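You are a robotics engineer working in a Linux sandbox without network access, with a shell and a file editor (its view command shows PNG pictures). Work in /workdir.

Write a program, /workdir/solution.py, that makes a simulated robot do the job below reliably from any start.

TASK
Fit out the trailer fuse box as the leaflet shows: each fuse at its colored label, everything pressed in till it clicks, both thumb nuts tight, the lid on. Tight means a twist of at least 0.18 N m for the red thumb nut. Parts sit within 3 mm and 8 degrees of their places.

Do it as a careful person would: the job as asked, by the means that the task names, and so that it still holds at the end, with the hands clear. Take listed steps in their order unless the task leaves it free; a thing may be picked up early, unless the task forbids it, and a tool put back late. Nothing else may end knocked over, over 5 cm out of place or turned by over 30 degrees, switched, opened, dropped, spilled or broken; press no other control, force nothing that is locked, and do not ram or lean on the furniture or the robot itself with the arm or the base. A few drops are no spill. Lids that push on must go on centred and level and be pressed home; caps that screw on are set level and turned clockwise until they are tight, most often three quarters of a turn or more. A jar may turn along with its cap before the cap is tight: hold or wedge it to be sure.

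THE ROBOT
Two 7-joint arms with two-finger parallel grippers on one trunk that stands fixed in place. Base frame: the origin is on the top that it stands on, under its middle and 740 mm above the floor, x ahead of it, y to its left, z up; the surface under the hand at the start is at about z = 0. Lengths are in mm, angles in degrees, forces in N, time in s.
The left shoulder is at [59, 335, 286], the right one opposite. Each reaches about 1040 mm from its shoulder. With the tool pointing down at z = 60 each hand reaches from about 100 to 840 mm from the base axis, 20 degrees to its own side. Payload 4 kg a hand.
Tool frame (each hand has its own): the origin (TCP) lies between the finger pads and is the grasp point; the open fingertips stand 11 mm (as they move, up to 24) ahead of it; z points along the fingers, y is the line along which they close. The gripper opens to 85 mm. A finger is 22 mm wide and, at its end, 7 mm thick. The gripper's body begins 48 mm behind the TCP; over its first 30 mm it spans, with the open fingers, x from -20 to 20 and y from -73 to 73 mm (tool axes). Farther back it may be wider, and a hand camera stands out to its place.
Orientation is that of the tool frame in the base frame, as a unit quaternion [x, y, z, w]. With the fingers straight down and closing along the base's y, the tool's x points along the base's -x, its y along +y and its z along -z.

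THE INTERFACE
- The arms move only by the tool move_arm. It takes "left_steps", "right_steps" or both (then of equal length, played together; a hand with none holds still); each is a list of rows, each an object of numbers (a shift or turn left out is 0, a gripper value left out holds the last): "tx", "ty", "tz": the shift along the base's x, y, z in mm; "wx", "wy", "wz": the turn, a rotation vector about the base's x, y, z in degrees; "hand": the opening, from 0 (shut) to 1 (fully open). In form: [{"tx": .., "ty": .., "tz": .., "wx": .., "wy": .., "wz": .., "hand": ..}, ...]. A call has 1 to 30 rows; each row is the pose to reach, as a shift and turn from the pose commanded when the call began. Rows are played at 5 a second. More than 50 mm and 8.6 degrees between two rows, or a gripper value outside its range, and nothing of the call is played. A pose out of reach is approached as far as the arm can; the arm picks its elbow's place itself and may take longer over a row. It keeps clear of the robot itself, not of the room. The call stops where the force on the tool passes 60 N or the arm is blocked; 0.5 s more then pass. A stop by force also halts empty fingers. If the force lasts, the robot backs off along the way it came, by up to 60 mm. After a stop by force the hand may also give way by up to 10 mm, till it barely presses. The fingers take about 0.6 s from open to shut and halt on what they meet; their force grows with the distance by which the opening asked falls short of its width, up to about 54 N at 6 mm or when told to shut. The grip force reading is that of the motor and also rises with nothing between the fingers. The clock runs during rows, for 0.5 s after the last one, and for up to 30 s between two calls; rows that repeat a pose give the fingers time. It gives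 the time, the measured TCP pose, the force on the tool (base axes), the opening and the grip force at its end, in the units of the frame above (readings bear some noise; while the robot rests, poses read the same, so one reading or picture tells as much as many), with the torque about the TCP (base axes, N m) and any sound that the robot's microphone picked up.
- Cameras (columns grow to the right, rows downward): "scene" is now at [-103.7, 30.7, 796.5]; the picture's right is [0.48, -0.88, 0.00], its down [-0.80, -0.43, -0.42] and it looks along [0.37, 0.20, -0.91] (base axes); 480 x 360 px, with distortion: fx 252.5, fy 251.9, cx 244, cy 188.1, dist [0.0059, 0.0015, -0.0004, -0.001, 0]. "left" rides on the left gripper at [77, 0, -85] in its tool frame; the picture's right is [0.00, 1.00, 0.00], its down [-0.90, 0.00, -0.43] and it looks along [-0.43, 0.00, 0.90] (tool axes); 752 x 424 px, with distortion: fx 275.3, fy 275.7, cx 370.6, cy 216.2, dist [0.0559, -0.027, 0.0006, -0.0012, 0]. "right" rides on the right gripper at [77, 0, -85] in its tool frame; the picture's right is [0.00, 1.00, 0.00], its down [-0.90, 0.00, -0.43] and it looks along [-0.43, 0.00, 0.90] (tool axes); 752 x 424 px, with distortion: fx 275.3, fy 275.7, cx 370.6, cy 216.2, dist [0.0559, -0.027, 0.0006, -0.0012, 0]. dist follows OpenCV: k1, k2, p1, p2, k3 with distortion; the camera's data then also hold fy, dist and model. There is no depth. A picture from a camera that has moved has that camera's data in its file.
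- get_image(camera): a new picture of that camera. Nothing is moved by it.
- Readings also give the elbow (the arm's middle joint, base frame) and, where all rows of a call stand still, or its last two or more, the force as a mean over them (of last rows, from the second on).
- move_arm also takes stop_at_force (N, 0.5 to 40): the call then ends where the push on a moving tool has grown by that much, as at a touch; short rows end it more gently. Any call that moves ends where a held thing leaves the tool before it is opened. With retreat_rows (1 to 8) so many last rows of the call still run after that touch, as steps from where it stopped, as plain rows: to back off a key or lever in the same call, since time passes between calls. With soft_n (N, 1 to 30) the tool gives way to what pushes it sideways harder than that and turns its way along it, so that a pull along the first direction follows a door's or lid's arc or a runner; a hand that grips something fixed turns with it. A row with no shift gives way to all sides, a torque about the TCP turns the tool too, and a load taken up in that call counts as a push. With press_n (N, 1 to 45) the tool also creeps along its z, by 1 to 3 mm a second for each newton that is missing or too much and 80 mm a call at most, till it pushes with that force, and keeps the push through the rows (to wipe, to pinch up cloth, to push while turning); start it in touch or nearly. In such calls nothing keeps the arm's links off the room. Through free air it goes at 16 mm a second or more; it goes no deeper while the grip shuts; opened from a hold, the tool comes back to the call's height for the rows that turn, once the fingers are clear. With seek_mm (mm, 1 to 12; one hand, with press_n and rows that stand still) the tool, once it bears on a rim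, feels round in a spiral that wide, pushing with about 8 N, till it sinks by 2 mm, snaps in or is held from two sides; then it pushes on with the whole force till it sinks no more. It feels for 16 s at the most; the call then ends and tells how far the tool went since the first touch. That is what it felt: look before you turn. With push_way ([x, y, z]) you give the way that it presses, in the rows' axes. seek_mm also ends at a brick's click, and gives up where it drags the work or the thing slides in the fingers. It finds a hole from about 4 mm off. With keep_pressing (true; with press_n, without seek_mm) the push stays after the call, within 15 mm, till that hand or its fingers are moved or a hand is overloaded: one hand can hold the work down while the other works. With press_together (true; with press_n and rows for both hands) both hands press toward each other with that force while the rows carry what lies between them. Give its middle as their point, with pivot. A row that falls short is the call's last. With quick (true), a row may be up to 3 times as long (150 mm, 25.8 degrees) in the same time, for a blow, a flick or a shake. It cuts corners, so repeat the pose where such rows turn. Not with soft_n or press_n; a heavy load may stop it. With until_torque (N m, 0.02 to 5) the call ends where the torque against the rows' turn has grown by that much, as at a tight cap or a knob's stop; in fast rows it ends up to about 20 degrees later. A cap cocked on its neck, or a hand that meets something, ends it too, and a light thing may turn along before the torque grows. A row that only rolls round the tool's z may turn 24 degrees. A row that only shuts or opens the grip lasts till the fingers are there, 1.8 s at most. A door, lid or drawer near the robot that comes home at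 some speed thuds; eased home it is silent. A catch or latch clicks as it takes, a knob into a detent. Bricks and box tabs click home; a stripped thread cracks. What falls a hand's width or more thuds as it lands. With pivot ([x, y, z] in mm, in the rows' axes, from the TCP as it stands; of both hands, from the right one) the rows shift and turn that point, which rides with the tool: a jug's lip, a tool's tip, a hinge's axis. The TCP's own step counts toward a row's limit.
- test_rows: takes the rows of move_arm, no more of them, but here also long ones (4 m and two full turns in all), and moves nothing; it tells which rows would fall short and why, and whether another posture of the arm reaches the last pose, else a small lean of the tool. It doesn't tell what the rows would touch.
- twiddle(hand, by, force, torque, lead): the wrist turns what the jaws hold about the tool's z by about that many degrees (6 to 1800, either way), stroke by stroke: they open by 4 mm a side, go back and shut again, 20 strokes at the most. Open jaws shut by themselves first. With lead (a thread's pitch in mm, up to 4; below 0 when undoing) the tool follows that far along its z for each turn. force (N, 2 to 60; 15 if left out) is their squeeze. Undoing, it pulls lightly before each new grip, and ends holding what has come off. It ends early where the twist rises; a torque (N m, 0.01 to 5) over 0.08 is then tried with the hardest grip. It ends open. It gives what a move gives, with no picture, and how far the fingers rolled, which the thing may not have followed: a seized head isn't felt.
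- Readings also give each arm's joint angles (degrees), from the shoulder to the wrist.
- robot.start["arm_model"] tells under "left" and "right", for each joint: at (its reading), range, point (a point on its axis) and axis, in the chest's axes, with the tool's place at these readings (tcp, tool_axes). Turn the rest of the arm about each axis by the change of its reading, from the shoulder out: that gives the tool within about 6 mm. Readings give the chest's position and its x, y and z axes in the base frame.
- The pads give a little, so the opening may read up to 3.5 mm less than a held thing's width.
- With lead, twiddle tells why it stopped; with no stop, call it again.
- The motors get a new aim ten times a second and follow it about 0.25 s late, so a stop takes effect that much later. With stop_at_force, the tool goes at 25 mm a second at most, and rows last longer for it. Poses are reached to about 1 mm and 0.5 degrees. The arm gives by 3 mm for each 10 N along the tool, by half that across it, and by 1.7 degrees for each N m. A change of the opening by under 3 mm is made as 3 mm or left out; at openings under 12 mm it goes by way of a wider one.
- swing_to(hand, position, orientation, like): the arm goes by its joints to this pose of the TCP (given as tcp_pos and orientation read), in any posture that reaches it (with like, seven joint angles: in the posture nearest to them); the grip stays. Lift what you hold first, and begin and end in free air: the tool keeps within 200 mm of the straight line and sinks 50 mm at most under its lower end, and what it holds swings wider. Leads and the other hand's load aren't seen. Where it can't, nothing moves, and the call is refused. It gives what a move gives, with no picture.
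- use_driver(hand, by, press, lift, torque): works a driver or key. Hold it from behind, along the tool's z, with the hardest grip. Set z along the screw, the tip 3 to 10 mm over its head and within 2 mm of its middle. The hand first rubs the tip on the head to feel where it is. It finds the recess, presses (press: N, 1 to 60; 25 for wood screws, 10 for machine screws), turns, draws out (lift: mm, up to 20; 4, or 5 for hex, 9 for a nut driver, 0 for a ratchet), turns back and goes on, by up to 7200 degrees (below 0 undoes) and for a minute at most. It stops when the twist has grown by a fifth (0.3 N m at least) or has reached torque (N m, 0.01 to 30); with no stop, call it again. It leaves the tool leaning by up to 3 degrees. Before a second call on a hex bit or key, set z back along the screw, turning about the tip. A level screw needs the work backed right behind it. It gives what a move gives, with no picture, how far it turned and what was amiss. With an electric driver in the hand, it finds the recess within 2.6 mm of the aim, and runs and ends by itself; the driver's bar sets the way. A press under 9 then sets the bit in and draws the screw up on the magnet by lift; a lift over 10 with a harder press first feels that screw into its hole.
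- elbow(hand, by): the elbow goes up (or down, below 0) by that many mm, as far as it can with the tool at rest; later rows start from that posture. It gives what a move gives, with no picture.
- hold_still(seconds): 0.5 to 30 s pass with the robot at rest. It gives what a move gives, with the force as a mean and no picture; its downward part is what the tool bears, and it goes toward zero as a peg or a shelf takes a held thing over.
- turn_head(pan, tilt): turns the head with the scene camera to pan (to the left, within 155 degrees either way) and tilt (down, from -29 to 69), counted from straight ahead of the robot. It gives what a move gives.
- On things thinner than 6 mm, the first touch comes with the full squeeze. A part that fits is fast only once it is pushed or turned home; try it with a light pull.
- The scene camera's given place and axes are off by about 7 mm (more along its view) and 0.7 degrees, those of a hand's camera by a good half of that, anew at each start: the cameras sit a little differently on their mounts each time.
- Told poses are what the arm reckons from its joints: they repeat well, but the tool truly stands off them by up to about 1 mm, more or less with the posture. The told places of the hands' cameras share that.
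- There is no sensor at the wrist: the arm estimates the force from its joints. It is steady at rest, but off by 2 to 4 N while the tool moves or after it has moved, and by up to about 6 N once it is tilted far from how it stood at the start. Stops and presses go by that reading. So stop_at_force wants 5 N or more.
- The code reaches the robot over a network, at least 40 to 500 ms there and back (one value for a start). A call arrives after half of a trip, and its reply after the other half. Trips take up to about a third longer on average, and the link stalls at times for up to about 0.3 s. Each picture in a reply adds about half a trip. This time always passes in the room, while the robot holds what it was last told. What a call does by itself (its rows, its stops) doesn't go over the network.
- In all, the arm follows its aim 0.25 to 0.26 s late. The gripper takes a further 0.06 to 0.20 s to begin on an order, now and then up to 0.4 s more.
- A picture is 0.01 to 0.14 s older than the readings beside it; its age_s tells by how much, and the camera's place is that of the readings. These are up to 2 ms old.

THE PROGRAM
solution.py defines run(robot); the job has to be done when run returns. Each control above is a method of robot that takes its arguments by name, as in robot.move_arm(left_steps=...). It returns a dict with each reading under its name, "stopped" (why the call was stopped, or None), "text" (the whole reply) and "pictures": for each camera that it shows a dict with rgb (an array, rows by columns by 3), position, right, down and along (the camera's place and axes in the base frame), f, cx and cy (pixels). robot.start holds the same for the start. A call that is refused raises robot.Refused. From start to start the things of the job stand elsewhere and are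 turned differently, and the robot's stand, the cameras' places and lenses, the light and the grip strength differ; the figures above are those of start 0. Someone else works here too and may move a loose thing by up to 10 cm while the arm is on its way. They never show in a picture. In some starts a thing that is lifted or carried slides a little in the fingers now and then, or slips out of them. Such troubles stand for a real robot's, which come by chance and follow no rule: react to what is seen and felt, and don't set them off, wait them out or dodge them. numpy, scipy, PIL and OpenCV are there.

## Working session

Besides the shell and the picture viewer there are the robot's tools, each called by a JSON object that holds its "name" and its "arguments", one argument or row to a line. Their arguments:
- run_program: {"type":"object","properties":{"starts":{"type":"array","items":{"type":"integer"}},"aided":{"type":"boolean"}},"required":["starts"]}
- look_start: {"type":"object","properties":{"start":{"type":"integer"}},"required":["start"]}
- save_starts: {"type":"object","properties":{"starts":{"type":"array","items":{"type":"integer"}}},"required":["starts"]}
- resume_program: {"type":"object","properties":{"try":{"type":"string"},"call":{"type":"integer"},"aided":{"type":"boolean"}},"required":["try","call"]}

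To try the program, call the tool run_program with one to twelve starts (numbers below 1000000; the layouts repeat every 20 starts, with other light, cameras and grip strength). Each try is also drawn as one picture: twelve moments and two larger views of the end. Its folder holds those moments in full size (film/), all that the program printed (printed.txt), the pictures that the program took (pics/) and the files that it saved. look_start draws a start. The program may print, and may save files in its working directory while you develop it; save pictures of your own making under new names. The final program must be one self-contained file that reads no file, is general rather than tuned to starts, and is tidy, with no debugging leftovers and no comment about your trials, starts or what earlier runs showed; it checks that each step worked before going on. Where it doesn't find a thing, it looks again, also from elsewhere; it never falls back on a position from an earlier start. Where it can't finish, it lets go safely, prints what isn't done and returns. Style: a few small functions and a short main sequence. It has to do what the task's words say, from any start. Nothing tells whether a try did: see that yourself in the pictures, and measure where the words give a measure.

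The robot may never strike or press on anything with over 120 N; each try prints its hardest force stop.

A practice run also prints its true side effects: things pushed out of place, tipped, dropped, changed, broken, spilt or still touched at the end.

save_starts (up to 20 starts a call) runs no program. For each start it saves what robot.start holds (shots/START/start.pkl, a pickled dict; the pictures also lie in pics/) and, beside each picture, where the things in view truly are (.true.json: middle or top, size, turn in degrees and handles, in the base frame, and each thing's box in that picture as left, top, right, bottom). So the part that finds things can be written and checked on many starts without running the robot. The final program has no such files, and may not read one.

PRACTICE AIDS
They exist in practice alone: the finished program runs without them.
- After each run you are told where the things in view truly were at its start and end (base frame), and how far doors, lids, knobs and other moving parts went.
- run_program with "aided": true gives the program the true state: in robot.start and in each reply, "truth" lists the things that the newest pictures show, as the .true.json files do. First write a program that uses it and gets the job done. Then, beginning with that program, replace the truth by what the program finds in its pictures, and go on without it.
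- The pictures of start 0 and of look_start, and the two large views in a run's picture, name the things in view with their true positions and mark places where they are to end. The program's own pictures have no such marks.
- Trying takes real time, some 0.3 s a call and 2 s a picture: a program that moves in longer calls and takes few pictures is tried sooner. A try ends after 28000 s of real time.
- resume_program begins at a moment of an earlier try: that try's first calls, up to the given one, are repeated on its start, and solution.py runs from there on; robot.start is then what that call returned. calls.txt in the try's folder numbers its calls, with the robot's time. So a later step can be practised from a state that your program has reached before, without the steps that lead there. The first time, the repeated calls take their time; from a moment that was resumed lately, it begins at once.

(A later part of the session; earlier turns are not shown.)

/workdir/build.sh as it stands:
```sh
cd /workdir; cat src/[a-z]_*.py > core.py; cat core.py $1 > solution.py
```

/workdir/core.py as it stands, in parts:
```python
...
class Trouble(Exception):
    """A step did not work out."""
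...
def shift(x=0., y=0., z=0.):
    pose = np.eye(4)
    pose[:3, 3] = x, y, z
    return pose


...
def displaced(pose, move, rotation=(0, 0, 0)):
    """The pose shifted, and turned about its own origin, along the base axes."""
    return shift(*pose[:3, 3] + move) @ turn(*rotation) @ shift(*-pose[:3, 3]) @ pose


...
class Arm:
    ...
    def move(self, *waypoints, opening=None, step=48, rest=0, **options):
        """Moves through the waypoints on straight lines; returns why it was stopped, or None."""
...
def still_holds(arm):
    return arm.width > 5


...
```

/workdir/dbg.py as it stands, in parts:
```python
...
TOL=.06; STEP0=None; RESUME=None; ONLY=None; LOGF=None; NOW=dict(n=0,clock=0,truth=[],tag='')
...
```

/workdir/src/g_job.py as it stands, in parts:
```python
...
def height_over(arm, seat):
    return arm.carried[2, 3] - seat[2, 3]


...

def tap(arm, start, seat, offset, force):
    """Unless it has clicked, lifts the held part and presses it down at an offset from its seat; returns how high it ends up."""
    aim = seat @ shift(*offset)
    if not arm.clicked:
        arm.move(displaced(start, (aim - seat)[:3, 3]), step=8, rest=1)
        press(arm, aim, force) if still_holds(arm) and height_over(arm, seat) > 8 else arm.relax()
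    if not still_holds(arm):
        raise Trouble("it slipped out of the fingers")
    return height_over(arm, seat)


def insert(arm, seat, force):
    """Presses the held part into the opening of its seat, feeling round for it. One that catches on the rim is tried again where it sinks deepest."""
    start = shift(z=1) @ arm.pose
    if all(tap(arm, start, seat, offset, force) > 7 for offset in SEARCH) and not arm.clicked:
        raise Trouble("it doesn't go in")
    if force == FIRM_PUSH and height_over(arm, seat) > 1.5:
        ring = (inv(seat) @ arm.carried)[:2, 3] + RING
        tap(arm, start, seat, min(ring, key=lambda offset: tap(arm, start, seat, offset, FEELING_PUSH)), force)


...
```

```bash
cd /workdir && python3 - <<'E'
s=open('src/g_job.py').read()
a=s.index("def tap("); b=s.index("def insert(")
new='''def tap(arm, start, seat, offset, force):
    """Unless it has clicked, lifts the held part and presses it down at an offset from its seat; returns how high it ends up."""
    aim = seat @ shift(*offset)
    if not arm.clicked:
        if height_over(arm, seat) < 8 and arm.move(shift(z=15) @ start, stop_at_force=40):
            raise Trouble("it sticks")
        arm.move(displaced(start, (aim - seat)[:3, 3]), step=8, rest=1)
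        press(arm, aim, force)
    if not still_holds(arm):
        raise Trouble("it slipped out of the fingers")
    return height_over(arm, seat)


'''
open('src/g_job.py','w').write(s[:a]+new+s[b:])
E
cat > cfg.py <<'E'
TRIES=4; MAXFAIL=1; RESUME='025_*4'; ONLY=2; TOL=.6; VERBOSE=0
_b2=bring; _p2=press; CNT=[0]
def bring(bench,kind,seats):
    arm,seat=_b2(bench,kind,seats); CNT[0]+=1
    return arm,(seat@shift(0,.8) if CNT[0]==1 else seat)
def press(arm,seat,force): _p2(arm,seat,min(force,10) if CNT[0]==2 else force)
E
sh build.sh "dbg.py cfg.py"
```

```text
(no output)
```

{"name": "resume_program", "arguments": {
  "try": "025_start4",
  "call": 57,
  "aided": true
}}

```text
start 4: the program ran to its end; ended at 824 s after 414 calls; force stops 0; side effects: none; picture: runs/035_start4/film.png
truly, at the start (base frame, mm): main fuse middle [206.0, -21.0, 29.0], turned -2.0 degrees; green blade fuse middle [255.0, -129.0, 27.0], turned -92.0 degrees; yellow blade fuse middle [301.0, -85.0, 27.0], turned -92.0 degrees; circuit breaker middle [298.0, -177.0, 32.0], turned -92.0 degrees; orange blade fuse middle [260.0, 9.0, 27.0], turned -92.0 degrees; blue blade fuse middle [303.0, -39.0, 27.0], turned -92.0 degrees; red blade fuse middle [258.0, -37.0, 27.0], turned -92.0 degrees; orange blade fuse middle [250.0, 87.0, 9.0], turned -58.0 degrees; yellow blade fuse middle [256.0, -83.0, 27.0], turned -92.0 degrees; green blade fuse middle [299.0, -131.0, 27.0], turned -92.0 degrees; circuit breaker middle [253.0, -175.0, 32.0], turned -92.0 degrees; plug-in relay middle [437.0, -171.0, 14.0], turned 174.0 degrees; turn signal flasher middle [338.0, 69.0, 14.0], turned 180.0 degrees; plug-in relay middle [118.0, 51.0, 14.0], turned 119.0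 degrees; plug-in relay middle [126.0, 101.0, 14.0], turned 75.0 degrees; red thumb nut middle [202.0, -111.0, 32.0], turned -92.0 degrees
truly, at the end (base frame, mm): main fuse middle [206.0, -21.0, 29.0], turned -2.0 degrees; green blade fuse middle [255.0, -129.0, 27.0], turned -92.0 degrees; yellow blade fuse middle [301.0, -85.0, 27.0], turned -92.0 degrees; circuit breaker middle [298.0, -177.0, 32.0], turned -92.0 degrees; orange blade fuse middle [260.0, 9.0, 27.0], turned -92.0 degrees; blue blade fuse middle [303.0, -39.0, 27.0], turned -92.0 degrees; red blade fuse middle [258.0, -37.0, 27.0], turned -92.0 degrees; orange blade fuse middle [250.0, 87.0, 9.0], turned -58.0 degrees; yellow blade fuse middle [256.0, -83.0, 27.0], turned -92.0 degrees; green blade fuse middle [299.0, -131.0, 27.0], turned -92.0 degrees; circuit breaker middle [253.0, -175.0, 32.0], turned -92.0 degrees; plug-in relay middle [437.0, -171.0, 14.0], turned 174.0 degrees; turn signal flasher middle [296.0, 296.0, 45.0], turned -91.0 degrees; plug-in relay middle [490.0, 0.0, 14.0], turned -45.0 degrees; plug-in relay middle [296.0, 348.0, 43.0], turned -90.0 degrees; red thumb nut middle [202.0, -111.0, 32.0], turned -92.0 degrees
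flasher at (47, 26): it doesn't click
```

```bash
cd /workdir; ./lg 035_start4 0 1
```

```text
STEP 0 relay at (47, 78) call 57 clock 167.7 cpu 0
 < measure ('relay', True, 'est [118 52 14] y-135 t90 | err [0.2 0.6 0. ] true y119.0 t90')
 < measure ('relay', True, 'est [125 102 14] y-90 t90 | err [-1.2 0.6 0. ] true y75.0 t90')
 < plan_shift ('right', 'shift', (31.0), (47.0), '(125.2,44.6,28.5 y-45 t165)')
 < pick right shift grip [-1.5 -14.2 17.5] est [118 51 64] y-136 t90 | err [0.3 0.3 -0.6] true y-175.0 t90
 > set_down 
 < plan_pick ('right', 'hand over', (47.0), '(494.3,-2.5,29.0 y-30 t180)')
 < plan_pick ('right', 'hand over', (47.0), '(119.8,101.7,29.0 y-0 t180)')
 < pick right hand over grip [-1.5 -15.5 2.5] est [125 102 64] y-92 t90 | err [-0.6 0.2 0.1] true y37.0 t90
 < check_hold 0.29 0.30 [-1.1 1.6 -0.5][2.2 0. -0. ] right hand over grip [-1.5 -15.5 2.5] est [350 15 203] y0 t45 | err [0.2 -0. -0. ]
 < peek left fit grip [0. 0. 35.3] est [294 349 57] y-0 t0 | err [0.3 -0.4 0.2] true y-90.0 t1 seat y-0
 < press #129 n22 False [0.1 -0.8 3.8] F [-1.5 -1.3 54.2] 
 < press #146 n15 False [0.1 -0.2 3.8] F [-0.3 -1.3 23.6] 
 < press #165 n17 True [1.4 -0.2 -0.1] F [5.4 -3.2 20.5] 
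STEP 1 flasher at (47, 26) call 167 clock 359.0 cpu 12
 < measure ('flasher', True, 'est [336 70 14] y90 t90 | err [-2.2 0.6 0. ] true y180.0 t91')
 < plan_pick ('left', 'hand over', (37.5), '(342.8,69.6,29.0 y0 t180)')
 < pick left hand over grip [-1.2 -15.2 2.6] est [336 70 64] y88 t90 | err [-1.2 0.9 0.1] true y-170.0 t90
 < check_hold 0.23 0.26 [-0.4 -3. -3.5][-3.7 -0. -0. ] left hand over grip [-1.2 -15.2 2.6] est [410 -85 144] y180 t45 | err [-1.9 -0.4
 < check_roll right fit grip [0. 0. 38.3] est [296 296 80] y0 t0 | err [1.7 0.4 1.5] true y-90.0 t1
 < peek right fit grip [0. 0. 38.3] est [296 296 60] y0 t0 | err [1.6 0.2 1.7] true y-90.0 t1 seat y0
 < press #222 n16 False [1.6 -0. 2.8] F [4.3 -3.9 10.5] 
 < press #239 n15 False [0.1 0.3 2.9] F [-0.2 0.4 10.3] 
 < press #258 n17 False [0.2 0.8 3. ] F [1.4 2.9 11.1] 
 < press #275 n15 False [0.3 -0.4 2.6] F [0. -5.4 11.9] 
 < press #293 n16 False [1.2 0.5 3. ] F [4. 1.7 10.1] 
 < press #311 n16 False [1.1 -0.2 2.5] F [3.6 -3.1 11.4] 
 < press #329 n16 False [-0.3 0.4 2.5] F [-2.4 -0.1 12.7] 
 < press #347 n16 False [-0.2 -0.2 2.5] F [-1.5 -3.8 11.1] 
 < press #364 n15 False [-0.4 -0.4 2.7] F [-2. -4. 11.3] 
 > push_home 
 < press #388 n15 False [0.2 0.6 2.2] F [-0.6 0. 10.4] 
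 > set_down 
 < plan_pick ('right', 'hand over', (44.0), '(486.5,-113.9,29.3 y120 t180)')
 < measure ('flasher', True, 'est [497 -131 15] y162 t90 | err [-0.3 -0.1 0.3] true y-150.0 t91')
 < plan_pick ('right', 'hand over', (44.0), '(493.2,-125.0,29.3 y121 t180)')
 < pick right hand over grip [-15.3 0. 3.4] est [495 -131 65] y151 t90 | err [-0.8 1.1 -0.2] true y-149.0 t91
 < check_hold 0.25 0.25 [-1.9 0.7 -0.3][-0. 1.9 0. ] right hand over grip [-15.3 0. 3.4] est [410 14 204] y90 t45 | err [0.2 -0.1 -1.2]
 < check_roll left fit grip [0. 0. 38.3] est [294 296 80] y1 t0 | err [-0.6 -0.5 0.5] true y-90.0 t1
 < peek left fit grip [0. 0. 38.3] est [294 296 60] y-0 t0 | err [-0.8 -0.6 -0.3] true y-91.0 t1 seat y-0
 < press #467 n20 True [-0.2 -0.9 -0.5] F [3.4 -5. 31.4] 
```

```bash
cd /workdir && echo "TRIES=5; MAXFAIL=2" > cfg.py && sh build.sh "dbg.py cfg.py"; nproc; df -h . | tail -1; du -sh runs
```

```text
2
/dev/vda        252G  4.4G   77G   6% /
2.9G	runs
```

{"name": "run_program", "arguments": {
  "starts": [3,4,11,14,15,16,17,18],
  "aided": true
}}

```text
start 3: the program ran to its end; ended at 2422 s after 1235 calls; force stops 1, the hardest at 79 N; side effects: none; picture: runs/036_start3/film.png
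truly, at the start (base frame, mm): main fuse middle [307.0, -10.0, 29.0], turned 0.0 degrees; green blade fuse middle [360.0, -116.0, 27.0], turned -90.0 degrees; yellow blade fuse middle [405.0, -70.0, 27.0], turned -90.0 degrees; circuit breaker middle [405.0, -162.0, 32.0], turned -90.0 degrees; orange blade fuse middle [389.0, 77.0, 7.0], turned 43.0 degrees; blue blade fuse middle [462.0, -45.0, 20.0], turned 90.0 degrees; red blade fuse middle [360.0, -24.0, 27.0], turned -90.0 degrees; orange blade fuse middle [487.0, 141.0, 5.0], turned 67.0 degrees; yellow blade fuse middle [360.0, -70.0, 27.0], turned -90.0 degrees; green blade fuse middle [640.0, -43.0, 5.0], turned 15.0 degrees; circuit breaker middle [360.0, -162.0, 32.0], turned -90.0 degrees; plug-in relay middle [254.0, -66.0, 14.0], turned 66.0 degrees; turn signal flasher middle [214.0, 47.0, 14.0], turned 115.0 degrees; plug-in relay middle [397.0, -243.0, 14.0], turned -29.0 degrees; plug-in relay middle [303.0, 89.0, 18.0], turned -93.0 degrees; red thumb nut middle [307.0, -100.0, 32.0], turned -90.0 degrees
truly, at the end (base frame, mm): main fuse middle [351.0, 119.0, 36.0], turned 90.0 degrees; green blade fuse middle [344.0, 350.0, 40.0], turned -90.0 degrees; yellow blade fuse middle [303.0, 270.0, 40.0], turned -90.0 degrees; circuit breaker middle [303.0, 190.0, 45.0], turned -89.0 degrees; orange blade fuse middle [303.0, 310.0, 40.0], turned 90.0 degrees; blue blade fuse middle [344.0, 190.0, 40.0], turned 90.0 degrees; red blade fuse middle [303.0, 350.0, 40.0], turned -90.0 degrees; orange blade fuse middle [344.0, 230.0, 40.0], turned 90.0 degrees; yellow blade fuse middle [344.0, 310.0, 40.0], turned 90.0 degrees; green blade fuse middle [303.0, 230.0, 40.0], turned 90.0 degrees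; circuit breaker middle [344.0, 270.0, 45.0], turned -90.0 degrees; plug-in relay middle [396.0, 192.0, 43.0], turned -90.0 degrees; turn signal flasher middle [396.0, 296.0, 45.0], turned -90.0 degrees; plug-in relay middle [395.0, 348.0, 43.0], turned -90.0 degrees; plug-in relay middle [396.0, 244.0, 43.0], turned -90.0 degrees; red thumb nut middle [381.0, 120.0, 41.0], turned 110.0 degrees
flasher at (47, 26): it isn't where it should be

start 4: the program ran to its end; ended at 2148 s after 1070 calls; force stops 0; side effects: none; picture: runs/036_start4/film.png
truly, at the start (base frame, mm): main fuse middle [206.0, -21.0, 29.0], turned -2.0 degrees; green blade fuse middle [255.0, -129.0, 27.0], turned -92.0 degrees; yellow blade fuse middle [301.0, -85.0, 27.0], turned -92.0 degrees; circuit breaker middle [298.0, -177.0, 32.0], turned -92.0 degrees; orange blade fuse middle [260.0, 9.0, 27.0], turned -92.0 degrees; blue blade fuse middle [303.0, -39.0, 27.0], turned -92.0 degrees; red blade fuse middle [258.0, -37.0, 27.0], turned -92.0 degrees; orange blade fuse middle [250.0, 87.0, 9.0], turned -58.0 degrees; yellow blade fuse middle [256.0, -83.0, 27.0], turned -92.0 degrees; green blade fuse middle [299.0, -131.0, 27.0], turned -92.0 degrees; circuit breaker middle [253.0, -175.0, 32.0], turned -92.0 degrees; plug-in relay middle [437.0, -171.0, 14.0], turned 174.0 degrees; turn signal flasher middle [338.0, 69.0, 14.0], turned 180.0 degrees; plug-in relay middle [118.0, 51.0, 14.0], turned 119.0 degrees; plug-in relay middle [126.0, 101.0, 14.0], turned 75.0 degrees; red thumb nut middle [202.0, -111.0, 32.0], turned -92.0 degrees
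truly, at the end (base frame, mm): main fuse middle [249.0, 120.0, 36.0], turned -90.0 degrees; green blade fuse middle [244.0, 350.0, 40.0], turned -90.0 degrees; yellow blade fuse middle [203.0, 270.0, 40.0], turned -90.0 degrees; circuit breaker middle [203.0, 190.0, 45.0], turned -90.0 degrees; orange blade fuse middle [244.0, 230.0, 40.0], turned -90.0 degrees; blue blade fuse middle [244.0, 190.0, 40.0], turned -90.0 degrees; red blade fuse middle [203.0, 350.0, 40.0], turned -90.0 degrees; orange blade fuse middle [203.0, 311.0, 39.0], turned 90.0 degrees; yellow blade fuse middle [244.0, 310.0, 40.0], turned -90.0 degrees; green blade fuse middle [203.0, 230.0, 40.0], turned -90.0 degrees; circuit breaker middle [244.0, 270.0, 45.0], turned -90.0 degrees; plug-in relay middle [296.0, 192.0, 43.0], turned -90.0 degrees; turn signal flasher middle [296.0, 296.0, 45.0], turned -90.0 degrees; plug-in relay middle [295.0, 244.0, 43.0], turned -90.0 degrees; plug-in relay middle [296.0, 348.0, 43.0], turned -90.0 degrees; red thumb nut middle [281.0, 120.0, 41.0], turned 30.0 degrees
orange at (-47, 40): it doesn't click

start 11: the program ran to its end; ended at 2657 s after 1163 calls; force stops 0; side effects: none; picture: runs/036_start11/film.png
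truly, at the start (base frame, mm): main fuse middle [307.0, -10.0, 29.0], turned 0.0 degrees; green blade fuse middle [360.0, -116.0, 27.0], turned -90.0 degrees; yellow blade fuse middle [605.0, 2.0, 5.0], turned 42.0 degrees; circuit breaker middle [405.0, -162.0, 32.0], turned -90.0 degrees; orange blade fuse middle [360.0, 22.0, 27.0], turned -90.0 degrees; blue blade fuse middle [405.0, -24.0, 27.0], turned -90.0 degrees; red blade fuse middle [360.0, -24.0, 27.0], turned -90.0 degrees; orange blade fuse middle [396.0, 91.0, 9.0], turned 89.0 degrees; yellow blade fuse middle [360.0, -70.0, 27.0], turned -90.0 degrees; green blade fuse middle [405.0, -116.0, 27.0], turned -90.0 degrees; circuit breaker middle [360.0, -162.0, 32.0], turned -90.0 degrees; plug-in relay middle [290.0, 145.0, 19.0], turned 90.0 degrees; turn signal flasher middle [339.0, -239.0, 14.0], turned 173.0 degrees; plug-in relay middle [452.0, 213.0, 14.0], turned -156.0 degrees; plug-in relay middle [462.0, -219.0, 14.0], turned -51.0 degrees; red thumb nut middle [307.0, -100.0, 32.0], turned -90.0 degrees
truly, at the end (base frame, mm): main fuse middle [350.0, 121.0, 36.0], turned 90.0 degrees; green blade fuse middle [344.0, 350.0, 40.0], turned -90.0 degrees; yellow blade fuse middle [303.0, 270.0, 40.0], turned 90.0 degrees; circuit breaker middle [303.0, 190.0, 45.0], turned -90.0 degrees; blue blade fuse middle [344.0, 191.0, 40.0], turned -90.0 degrees; red blade fuse middle [303.0, 350.0, 41.0], turned 90.0 degrees; orange blade fuse middle [303.0, 310.0, 40.0], turned 90.0 degrees; yellow blade fuse middle [344.0, 310.0, 40.0], turned 90.0 degrees; green blade fuse middle [303.0, 230.0, 40.0], turned -90.0 degrees; circuit breaker middle [344.0, 270.0, 45.0], turned -90.0 degrees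; plug-in relay middle [396.0, 244.0, 43.0], turned -90.0 degrees; turn signal flasher middle [396.0, 296.0, 45.0], turned -89.0 degrees; plug-in relay middle [395.0, 348.0, 44.0], turned -90.0 degrees; plug-in relay middle [396.0, 192.0, 43.0], turned -90.0 degrees; red thumb nut middle [381.0, 120.0, 41.0], turned -104.0 degrees; red thumb nut middle [319.0, 120.0, 41.0], turned -101.0 degrees

start 14: the program ran to its end; ended at 2393 s after 986 calls; force stops 0; side effects: none; picture: runs/036_start14/film.png
truly, at the start (base frame, mm): main fuse middle [307.0, -10.0, 29.0], turned 0.0 degrees; green blade fuse middle [360.0, -116.0, 27.0], turned -90.0 degrees; yellow blade fuse middle [405.0, -70.0, 27.0], turned -90.0 degrees; circuit breaker middle [405.0, -162.0, 32.0], turned -90.0 degrees; orange blade fuse middle [305.0, 82.0, 8.0], turned 43.0 degrees; blue blade fuse middle [405.0, -24.0, 27.0], turned -90.0 degrees; red blade fuse middle [360.0, -24.0, 27.0], turned -90.0 degrees; orange blade fuse middle [558.0, -4.0, 5.0], turned -105.0 degrees; yellow blade fuse middle [360.0, -70.0, 27.0], turned -90.0 degrees; green blade fuse middle [405.0, -116.0, 27.0], turned -90.0 degrees; circuit breaker middle [360.0, -162.0, 32.0], turned -90.0 degrees; plug-in relay middle [246.0, -47.0, 14.0], turned -25.0 degrees; turn signal flasher middle [227.0, -156.0, 14.0], turned 11.0 degrees; plug-in relay middle [466.0, 138.0, 14.0], turned -142.0 degrees; plug-in relay middle [316.0, -233.0, 14.0], turned -73.0 degrees; red thumb nut middle [307.0, -100.0, 32.0], turned -90.0 degrees
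truly, at the end (base frame, mm): main fuse middle [350.0, 119.0, 36.0], turned -90.0 degrees; green blade fuse middle [344.0, 350.0, 40.0], turned 90.0 degrees; yellow blade fuse middle [303.0, 270.0, 40.0], turned -90.0 degrees; circuit breaker middle [303.0, 190.0, 45.0], turned -90.0 degrees; orange blade fuse middle [344.0, 230.0, 40.0], turned 90.0 degrees; blue blade fuse middle [344.0, 190.0, 40.0], turned -90.0 degrees; red blade fuse middle [303.0, 351.0, 40.0], turned -90.0 degrees; orange blade fuse middle [303.0, 310.0, 40.0], turned 90.0 degrees; yellow blade fuse middle [344.0, 311.0, 40.0], turned -90.0 degrees; green blade fuse middle [303.0, 230.0, 40.0], turned -90.0 degrees; circuit breaker middle [344.0, 270.0, 45.0], turned -90.0 degrees; plug-in relay middle [395.0, 244.0, 43.0], turned -90.0 degrees; turn signal flasher middle [396.0, 296.0, 45.0], turned -91.0 degrees; plug-in relay middle [395.0, 192.0, 43.0], turned -90.0 degrees; plug-in relay middle [396.0, 349.0, 43.0], turned -90.0 degrees; red thumb nut middle [381.0, 120.0, 41.0], turned -84.0 degrees
flasher at (47, 26): it isn't where it should be
orange at (-47, 40): it doesn't click

start 15: the program ran to its end; ended at 2473 s after 1191 calls; force stops 2, the hardest at 60 N; side effects: none; picture: runs/036_start15/film.png
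truly, at the start (base frame, mm): main fuse middle [260.0, -20.0, 29.0], turned -3.0 degrees; green blade fuse middle [306.0, -129.0, 27.0], turned -93.0 degrees; yellow blade fuse middle [354.0, -86.0, 27.0], turned -93.0 degrees; circuit breaker middle [348.0, -178.0, 32.0], turned -93.0 degrees; orange blade fuse middle [331.0, 144.0, 16.0], turned 61.0 degrees; blue blade fuse middle [415.0, -13.0, 19.0], turned -94.0 degrees; red blade fuse middle [312.0, -37.0, 27.0], turned -93.0 degrees; orange blade fuse middle [414.0, 87.0, 9.0], turned -139.0 degrees; yellow blade fuse middle [309.0, -83.0, 27.0], turned -93.0 degrees; green blade fuse middle [351.0, -132.0, 27.0], turned -93.0 degrees; circuit breaker middle [303.0, -175.0, 32.0], turned -93.0 degrees; plug-in relay middle [502.0, 138.0, 14.0], turned 3.0 degrees; turn signal flasher middle [423.0, 128.0, 18.0], turned 116.0 degrees; plug-in relay middle [464.0, -70.0, 14.0], turned 66.0 degrees; plug-in relay middle [389.0, -253.0, 14.0], turned 73.0 degrees; red thumb nut middle [254.0, -110.0, 32.0], turned -93.0 degrees
truly, at the end (base frame, mm): main fuse middle [349.0, 120.0, 36.0], turned 91.0 degrees; green blade fuse middle [344.0, 351.0, 40.0], turned -90.0 degrees; yellow blade fuse middle [303.0, 270.0, 40.0], turned -90.0 degrees; circuit breaker middle [303.0, 190.0, 45.0], turned -90.0 degrees; orange blade fuse middle [303.0, 310.0, 40.0], turned 90.0 degrees; blue blade fuse middle [344.0, 190.0, 40.0], turned -90.0 degrees; red blade fuse middle [303.0, 350.0, 40.0], turned 90.0 degrees; orange blade fuse middle [344.0, 230.0, 40.0], turned 90.0 degrees; yellow blade fuse middle [344.0, 310.0, 40.0], turned 90.0 degrees; green blade fuse middle [303.0, 230.0, 40.0], turned -90.0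 degrees; circuit breaker middle [344.0, 270.0, 45.0], turned -90.0 degrees; plug-in relay middle [395.0, 348.0, 43.0], turned -90.0 degrees; turn signal flasher middle [396.0, 296.0, 45.0], turned -90.0 degrees; plug-in relay middle [396.0, 192.0, 43.0], turned -90.0 degrees; plug-in relay middle [396.0, 244.0, 43.0], turned -90.0 degrees; red thumb nut middle [381.0, 120.0, 41.0], turned -95.0 degrees
relay at (47, -26): it doesn't click
orange at (-47, 40): stopped in row 2 (left hand): the held thing left the tool; the commanded pose is now the measured one
yellow at (-47, 0): it isn't where it should be

start 16: the program ran to its end; ended at 1881 s after 878 calls; force stops 0; side effects: none; picture: runs/036_start16/film.png
truly, at the start (base frame, mm): main fuse middle [307.0, -10.0, 29.0], turned 0.0 degrees; green blade fuse middle [360.0, -116.0, 27.0], turned -90.0 degrees; yellow blade fuse middle [597.0, -59.0, 5.0], turned 60.0 degrees; circuit breaker middle [405.0, -162.0, 32.0], turned -90.0 degrees; orange blade fuse middle [360.0, 22.0, 27.0], turned -90.0 degrees; blue blade fuse middle [405.0, -24.0, 27.0], turned -90.0 degrees; red blade fuse middle [360.0, -24.0, 27.0], turned -90.0 degrees; orange blade fuse middle [413.0, 89.0, 9.0], turned -144.0 degrees; yellow blade fuse middle [360.0, -70.0, 27.0], turned -90.0 degrees; green blade fuse middle [405.0, -116.0, 27.0], turned -90.0 degrees; circuit breaker middle [360.0, -162.0, 32.0], turned -90.0 degrees; plug-in relay middle [542.0, -204.0, 14.0], turned -39.0 degrees; turn signal flasher middle [221.0, -178.0, 14.0], turned -163.0 degrees; plug-in relay middle [461.0, -107.0, 30.0], turned 52.0 degrees; plug-in relay middle [466.0, 155.0, 14.0], turned 61.0 degrees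; red thumb nut middle [307.0, -100.0, 32.0], turned -90.0 degrees
truly, at the end (base frame, mm): main fuse middle [349.0, 119.0, 36.0], turned 90.0 degrees; green blade fuse middle [344.0, 351.0, 40.0], turned 90.0 degrees; yellow blade fuse middle [303.0, 270.0, 40.0], turned 90.0 degrees; circuit breaker middle [303.0, 190.0, 45.0], turned -90.0 degrees; orange blade fuse middle [344.0, 231.0, 40.0], turned -90.0 degrees; blue blade fuse middle [344.0, 190.0, 40.0], turned -90.0 degrees; red blade fuse middle [303.0, 351.0, 40.0], turned -90.0 degrees; orange blade fuse middle [303.0, 310.0, 40.0], turned 90.0 degrees; yellow blade fuse middle [344.0, 310.0, 40.0], turned -90.0 degrees; green blade fuse middle [303.0, 230.0, 40.0], turned -90.0 degrees; circuit breaker middle [344.0, 270.0, 45.0], turned -90.0 degrees; plug-in relay middle [396.0, 245.0, 43.0], turned -90.0 degrees; turn signal flasher middle [396.0, 296.0, 45.0], turned -90.0 degrees; plug-in relay middle [395.0, 192.0, 43.0], turned -90.0 degrees; plug-in relay middle [396.0, 349.0, 43.0], turned -90.0 degrees; red thumb nut middle [381.0, 120.0, 41.0], turned -102.0 degrees

start 17: the program ran to its end; ended at 2196 s after 930 calls; force stops 0; side effects: none; picture: runs/036_start17/film.png
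truly, at the start (base frame, mm): main fuse middle [317.0, -21.0, 29.0], turned 1.0 degrees; green blade fuse middle [371.0, -126.0, 27.0], turned -89.0 degrees; yellow blade fuse middle [472.0, -66.0, 19.0], turned -89.0 degrees; circuit breaker middle [417.0, -171.0, 32.0], turned -89.0 degrees; orange blade fuse middle [370.0, 12.0, 27.0], turned -89.0 degrees; blue blade fuse middle [415.0, -33.0, 27.0], turned -89.0 degrees; red blade fuse middle [370.0, -34.0, 27.0], turned -89.0 degrees; orange blade fuse middle [412.0, 137.0, 9.0], turned -66.0 degrees; yellow blade fuse middle [371.0, -80.0, 27.0], turned -89.0 degrees; green blade fuse middle [416.0, -125.0, 27.0], turned -89.0 degrees; circuit breaker middle [372.0, -172.0, 32.0], turned -89.0 degrees; plug-in relay middle [295.0, 133.0, 18.0], turned 96.0 degrees; turn signal flasher middle [294.0, -244.0, 14.0], turned -68.0 degrees; plug-in relay middle [463.0, 129.0, 14.0], turned -8.0 degrees; plug-in relay middle [366.0, 72.0, 15.0], turned -112.0 degrees; red thumb nut middle [318.0, -111.0, 32.0], turned -89.0 degrees
truly, at the end (base frame, mm): main fuse middle [351.0, 119.0, 36.0], turned -90.0 degrees; green blade fuse middle [344.0, 350.0, 40.0], turned -90.0 degrees; yellow blade fuse middle [303.0, 270.0, 40.0], turned -90.0 degrees; circuit breaker middle [303.0, 190.0, 45.0], turned -90.0 degrees; orange blade fuse middle [344.0, 230.0, 40.0], turned -90.0 degrees; blue blade fuse middle [344.0, 191.0, 40.0], turned -90.0 degrees; red blade fuse middle [303.0, 350.0, 40.0], turned -90.0 degrees; orange blade fuse middle [412.0, 137.0, 9.0], turned -66.0 degrees; yellow blade fuse middle [344.0, 310.0, 40.0], turned -90.0 degrees; green blade fuse middle [303.0, 231.0, 40.0], turned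 -90.0 degrees; circuit breaker middle [344.0, 270.0, 45.0], turned -90.0 degrees; plug-in relay middle [396.0, 348.0, 43.0], turned -90.0 degrees; turn signal flasher middle [396.0, 296.0, 45.0], turned -90.0 degrees; plug-in relay middle [396.0, 192.0, 43.0], turned -90.0 degrees; plug-in relay middle [396.0, 244.0, 43.0], turned -90.0 degrees; red thumb nut middle [381.0, 120.0, 41.0], turned -91.0 degrees
orange at (-47, 40): it isn't where it should be
orange at (-47, 40): it isn't where it should be
orange at (-47, 40): it isn't where it should be
orange at (-47, 40): it isn't where it should be
orange at (-47, 40): it isn't where it should be
Not done: orange at (-47, 40)

start 18: the program ran to its end; ended at 2303 s after 978 calls; force stops 0; side effects: none; picture: runs/036_start18/film.png
truly, at the start (base frame, mm): main fuse middle [207.0, -10.0, 29.0], turned 0.0 degrees; green blade fuse middle [260.0, -116.0, 27.0], turned -90.0 degrees; yellow blade fuse middle [305.0, -70.0, 27.0], turned -90.0 degrees; circuit breaker middle [305.0, -162.0, 32.0], turned -90.0 degrees; orange blade fuse middle [252.0, 85.0, 9.0], turned -133.0 degrees; blue blade fuse middle [305.0, -24.0, 27.0], turned -90.0 degrees; red blade fuse middle [260.0, -24.0, 27.0], turned -90.0 degrees; orange blade fuse middle [380.0, 117.0, 5.0], turned -101.0 degrees; yellow blade fuse middle [260.0, -70.0, 27.0], turned -90.0 degrees; green blade fuse middle [305.0, -116.0, 27.0], turned -90.0 degrees; circuit breaker middle [260.0, -162.0, 32.0], turned -90.0 degrees; plug-in relay middle [128.0, 175.0, 14.0], turned -8.0 degrees; turn signal flasher middle [429.0, -117.0, 14.0], turned 10.0 degrees; plug-in relay middle [357.0, 242.0, 14.0], turned -128.0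 degrees; plug-in relay middle [152.0, -123.0, 14.0], turned -113.0 degrees; red thumb nut middle [207.0, -100.0, 32.0], turned -90.0 degrees
truly, at the end (base frame, mm): main fuse middle [251.0, 119.0, 36.0], turned -90.0 degrees; green blade fuse middle [244.0, 350.0, 40.0], turned -90.0 degrees; yellow blade fuse middle [203.0, 270.0, 40.0], turned -90.0 degrees; circuit breaker middle [203.0, 190.0, 45.0], turned -90.0 degrees; orange blade fuse middle [244.0, 230.0, 40.0], turned 90.0 degrees; blue blade fuse middle [244.0, 190.0, 40.0], turned -90.0 degrees; red blade fuse middle [203.0, 350.0, 40.0], turned -90.0 degrees; orange blade fuse middle [203.0, 310.0, 40.0], turned 90.0 degrees; yellow blade fuse middle [244.0, 310.0, 40.0], turned -90.0 degrees; green blade fuse middle [203.0, 230.0, 40.0], turned -90.0 degrees; circuit breaker middle [244.0, 270.0, 45.0], turned -90.0 degrees; plug-in relay middle [295.0, 348.0, 43.0], turned -90.0 degrees; turn signal flasher middle [296.0, 296.0, 45.0], turned -89.0 degrees; plug-in relay middle [296.0, 244.0, 43.0], turned -90.0 degrees; plug-in relay middle [296.0, 192.0, 43.0], turned -90.0 degrees; red thumb nut middle [281.0, 120.0, 41.0], turned -95.0 degrees
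relay at (47, -26): it isn't where it should be
```

```bash
cd /workdir; W=140 ./ev 036
```

```text
== 036_start11 END call 1163 clock 2656.3 cpu 137
10 orange err [-0.3 -0.3 -1.4] true y90.0 t0 #688 n38 False [0. 0.4 1.7] F [-2.1 -1.5 44.7] STOP the arm was blocked
10 orange #688 n38 False [0. 0.4 1.7] F [-2.1 -1.5 44.7] STOP the arm was blocked
10 orange #707 n17 False [-0. -0.2 1.9] F [-1. -1.2 22.8] 
10 orange #727 n18 False [0. 0.6 2.1] F [-2.1 1.8 24.2] 
10 orange #748 n19 False [-0.1 -1.8 2.6] F [-1.6 -0.2 23.2] 
10 orange #767 n17 False [0.4 -0.3 2.7] F [1.1 -4. 23.5] 
10 orange #793 n24 False [0.9 -0.9 1.1] F [2.3 -4. 23.4] 
10 orange #812 n17 False [-1.1 0.1 1.2] F [-1.5 -0.8 22.3] 
10 orange #834 n20 False [-1.2 -1.2 1.4] F [-1.8 -2.1 23.2] 
10 orange #868 n32 True [0.8 -2.2 -0.8] F [1.8 -1.1 43. ] 
== 036_start14 END call 986 clock 2392.6 cpu 144
1 flasher ! pick it isn't where it should be
10 orange err [0.3 -2.4 -2.7] true y90.0 t1 #673 n40 False [-0.4 -1.3 -2. ] F [-2.4 0.2 44. ] STOP the arm was blocked (hand on something o 
10 orange #673 n40 False [-0.4 -1.3 -2. ] F [-2.4 0.2 44. ] STOP the arm was blocked (hand on something o 
10 orange > push_home 
10 orange #705 n23 True [-0.1 1.4 1.9] F [-1.5 0.6 21.3] 
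== 036_start15 END call 1191 clock 2473.0 cpu 132
2 relay err [0.4 -0.1 -1.5] true y-90.0 t1 #257 n26 False [1.4 -0.5 3.1] F [2.8 -1.3 54.6] 
2 relay #275 n16 False [-0.1 -0.3 3.8] F [-2. 0.3 22.5] 
2 relay #294 n17 False [1.5 -0.5 3.5] F [-1.8 -0.9 25. ] 
2 relay #312 n16 False [0.3 -0.2 3.7] F [-3.9 -1.8 23.6] 
2 relay #330 n16 False [-1. 0.2 3.1] F [-4. 0.1 26.2] 
2 relay #349 n17 False [0.8 -0.2 3.4] F [1.3 0.2 24.1] 
2 relay #368 n17 False [0.1 0.4 2.5] F [-2.6 3.9 24.2] 
2 relay #387 n17 False [-0.6 -0.1 3.4] F [-2.9 1.2 22.7] 
2 relay #416 n27 False [-0.4 0.7 1.4] F [0.7 4.9 53.3] 
2 relay > push_home 
      2 2 relay #449 n25 True [-1. -0.3 0.4] F [-4.6 -1.2 46.9] STOP the force on the tool passed its limit a 
7 orange #702 n35 True [-0.3 -1. -2.3] F [-1.7 -1.9 43.4] STOP the force on the tool passed its limit a 
10 orange ! pick stopped in row 2 (left hand): the held thing left the tool
11 yellow ! pick it isn't where it should be
== 036_start16 END call 878 clock 1880.5 cpu 104
== 036_start17 END call 930 clock 2195.9 cpu 137
      5 10 orange ! pick it isn't where it should be
== 036_start18 END call 978 clock 2303.2 cpu 138
2 relay ! pick it isn't where it should be
16 thumb #921 1992s move_ l n2 {'press_n': 8, 'seek_mm': 4} -> [218. 119.9 68.5] F [0.2 -1. 0.6] w 26.8 STOP it sank and bears again, or is 
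== 036_start3 END call 1235 clock 2422.2 cpu 149
1 flasher ! pick it isn't where it should be
3 relay err [1.4 -0.8 0.4] true y-89.0 t1 #401 n26 False [1.7 -1.1 4. ] F [2.6 -3.2 52.1] 
3 relay #419 n16 False [0. -0.1 4.4] F [-3. 0.7 24.6] 
3 relay #437 n16 False [-0.2 0.1 4.2] F [-2.6 1.9 23.5] 
3 relay #455 n16 False [0.9 0.4 5.1] F [1. 1.3 22.9] 
3 relay #473 n16 False [0.7 -0.2 4.6] F [1.3 1. 22.9] 
3 relay #491 n16 False [0.9 -0.2 4.3] F [0. -0.4 23.4] 
3 relay #509 n16 False [-0.7 -0.2 4. ] F [-4.5 -2.2 24.9] 
3 relay #527 n16 False [-0.4 -0.6 4.4] F [-5.3 -1.7 25.7] 
3 relay #555 n26 True [-1.4 -0.5 -1.3] F [-2.4 0.9 50.5] 
14 main #1095 n12 False [-0.4 -0.4 2.8] F [-3.1 -0.9 10.2] 
15 thumb #1125 1834s twidd l n0 -> [380.8 117.4 68.1] F [-0.2 -1.4 1.7] M [0.34, 0.16, 0.04] w 24.8 STOP the force on the tool passed its li
== 036_start4 END call 1070 clock 2147.9 cpu 100
0 relay err [0.4 -0.6 0.3] true y-90.0 t1 #129 n22 False [2.3 -0.1 4.1] F [3.1 -1.3 53.7] 
0 relay #146 n15 False [-0.1 0.2 3.9] F [-3.9 -2.3 24.6] 
0 relay #163 n15 False [-0.1 -0.1 3.7] F [-0.8 0.8 24.1] 
0 relay #179 n14 False [-0.3 -0.9 4. ] F [-2.4 -3.1 23.8] 
0 relay #196 n15 False [0.9 -0. 3.8] F [2.6 -0.2 24. ] 
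0 relay #213 n15 False [0.8 -0.4 4. ] F [1.5 -0.8 27.4] 
0 relay #229 n14 False [-1.1 -0.1 3.7] F [-4.6 -3.1 23.4] 
0 relay #245 n14 False [1.1 0.8 5.2] F [0.9 3.5 25.8] 
0 relay #268 n21 True [0.1 0.2 -0.4] F [-2. 1.3 40.9] 
10 orange err [-0.2 -1.9 -3. ] true y90.0 t0 #761 n39 False [0. -1.2 -0.3] F [-0.5 -2.7 48.1] STOP the arm was blocked
10 orange #761 n39 False [0. -1.2 -0.3] F [-0.5 -2.7 48.1] STOP the arm was blocked
10 orange > push_home 
10 orange #803 n33 True [0.5 0.2 0.8] F [1.4 2. 41.1] 
```

```bash
cd /workdir; W=170 ./lg 036_start17 10 10 "< measure\|< recog\|< plan\| ! \|< confirm\|STEP" | head -30; echo; W=230 ./lg 036_start3 15 15 "peek\|press\|twidd\|STOP" | head -14
```

```text
STEP 10 orange at (-47, 40) call 534 clock 1053.6 cpu 102
 < plan_pick None
 < plan_shift ('left', 'shift', (29.0), (36.0), '(397.9,130.2,29.8 y-156 t135)')
 ! confirm it isn't where it should be
 ! pick it isn't where it should be
 < recognise ('orange', '0.53', '(415.3,138.0,8.5 y171 t90)')
 < measure ('orange', True, 'est [411 136 9] y171 t90 | err [-0.8 -0.9 -0.5] true y-66.0 t90')
 < plan_pick None
 < plan_shift ('left', 'shift', (29.0), (36.0), '(399.5,130.7,28.1 y-155 t135)')
 ! confirm it isn't where it should be
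 ! pick it isn't where it should be
 < recognise ('orange', '0.53', '(415.5,138.1,8.5 y176 t90)')
 < measure ('orange', True, 'est [411 136 9] y176 t90 | err [-0.6 -0.8 -0.5] true y-66.0 t90')
 < plan_pick None
 < plan_shift ('left', 'shift', (29.0), (40.0), '(396.6,129.3,31.6 y-155 t135)')
 ! confirm it isn't where it should be
 ! pick it isn't where it should be
 < recognise ('orange', '0.53', '(415.4,138.0,8.5 y-175 t90)')
 < measure ('orange', True, 'est [411 136 9] y-175 t90 | err [-0.7 -0.9 -0.5] true y-66.0 t90')
 < plan_pick None
 < plan_shift ('left', 'shift', (29.0), (36.0), '(399.7,130.6,28.1 y-155 t135)')
 ! confirm it isn't where it should be
 ! pick it isn't where it should be
 < recognise ('orange', '0.53', '(415.5,138.0,8.5 y166 t90)')
 < measure ('orange', True, 'est [411 136 9] y166 t90 | err [-0.6 -0.9 -0.5] true y-66.0 t90')
 < plan_pick None
 < plan_shift ('left', 'shift', (29.0), (36.0), '(398.1,130.0,29.8 y-155 t135)')
 ! confirm it isn't where it should be
 ! pick it isn't where it should be

 < peek left fit grip [-0. -0. 28.1] est [382 121 63] y0 t0 | err [-0.4 -0.6 -0.6] true y-106.0 t0 seat y0
 < press #1124 n14 False [1.3 0.3 1.1] F [0.5 2.4 9.9] 
 #1125 1834s twidd l n0 -> [380.8 117.4 68.1] F [-0.2 -1.4 1.7] M [0.34, 0.16, 0.04] w 24.8 STOP the force on the tool passed its limit at 79 N (the readings ['stopped: the force on the tool passed its limit at 79 N (the readings 
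 #1129 1900s twidd l n0 -> [381.5 118.8 67.1] F [-0.6 -0.6 -1. ] M [0.19, -0.22, 0.03] w 37.5 ['fingers rolled: 540.0', 'strokes: 7']
 #1133 1962s twidd l n0 -> [381.7 119.4 67.2] F [0.2 -1.2 -0.9] M [0.22, -0.18, -0.02] w 40.8 ['fingers rolled: 710.0', 'strokes: 5']
 #1137 2045s twidd l n0 -> [381.3 119.2 67.6] F [-1.1 -0.5 -1.5] M [0.29, -0.27, 0.07] w 40.0 STOP the twist at the wrist rose to the torque asked for ['fingers rolled: 862.0', 'strokes: 7', 'stopped: the twist at the wrist rose t
 #1141 2060s twidd l n0 -> [382.5 119.1 67.7] F [-1.6 -0.6 -1.7] M [0.1, -0.38, 0.01] w 38.1 STOP the twist at the wrist rose to the torque asked for ['fingers rolled: 0.0', 'strokes: 2', 'stopped: the twist at the wrist rose to t
```

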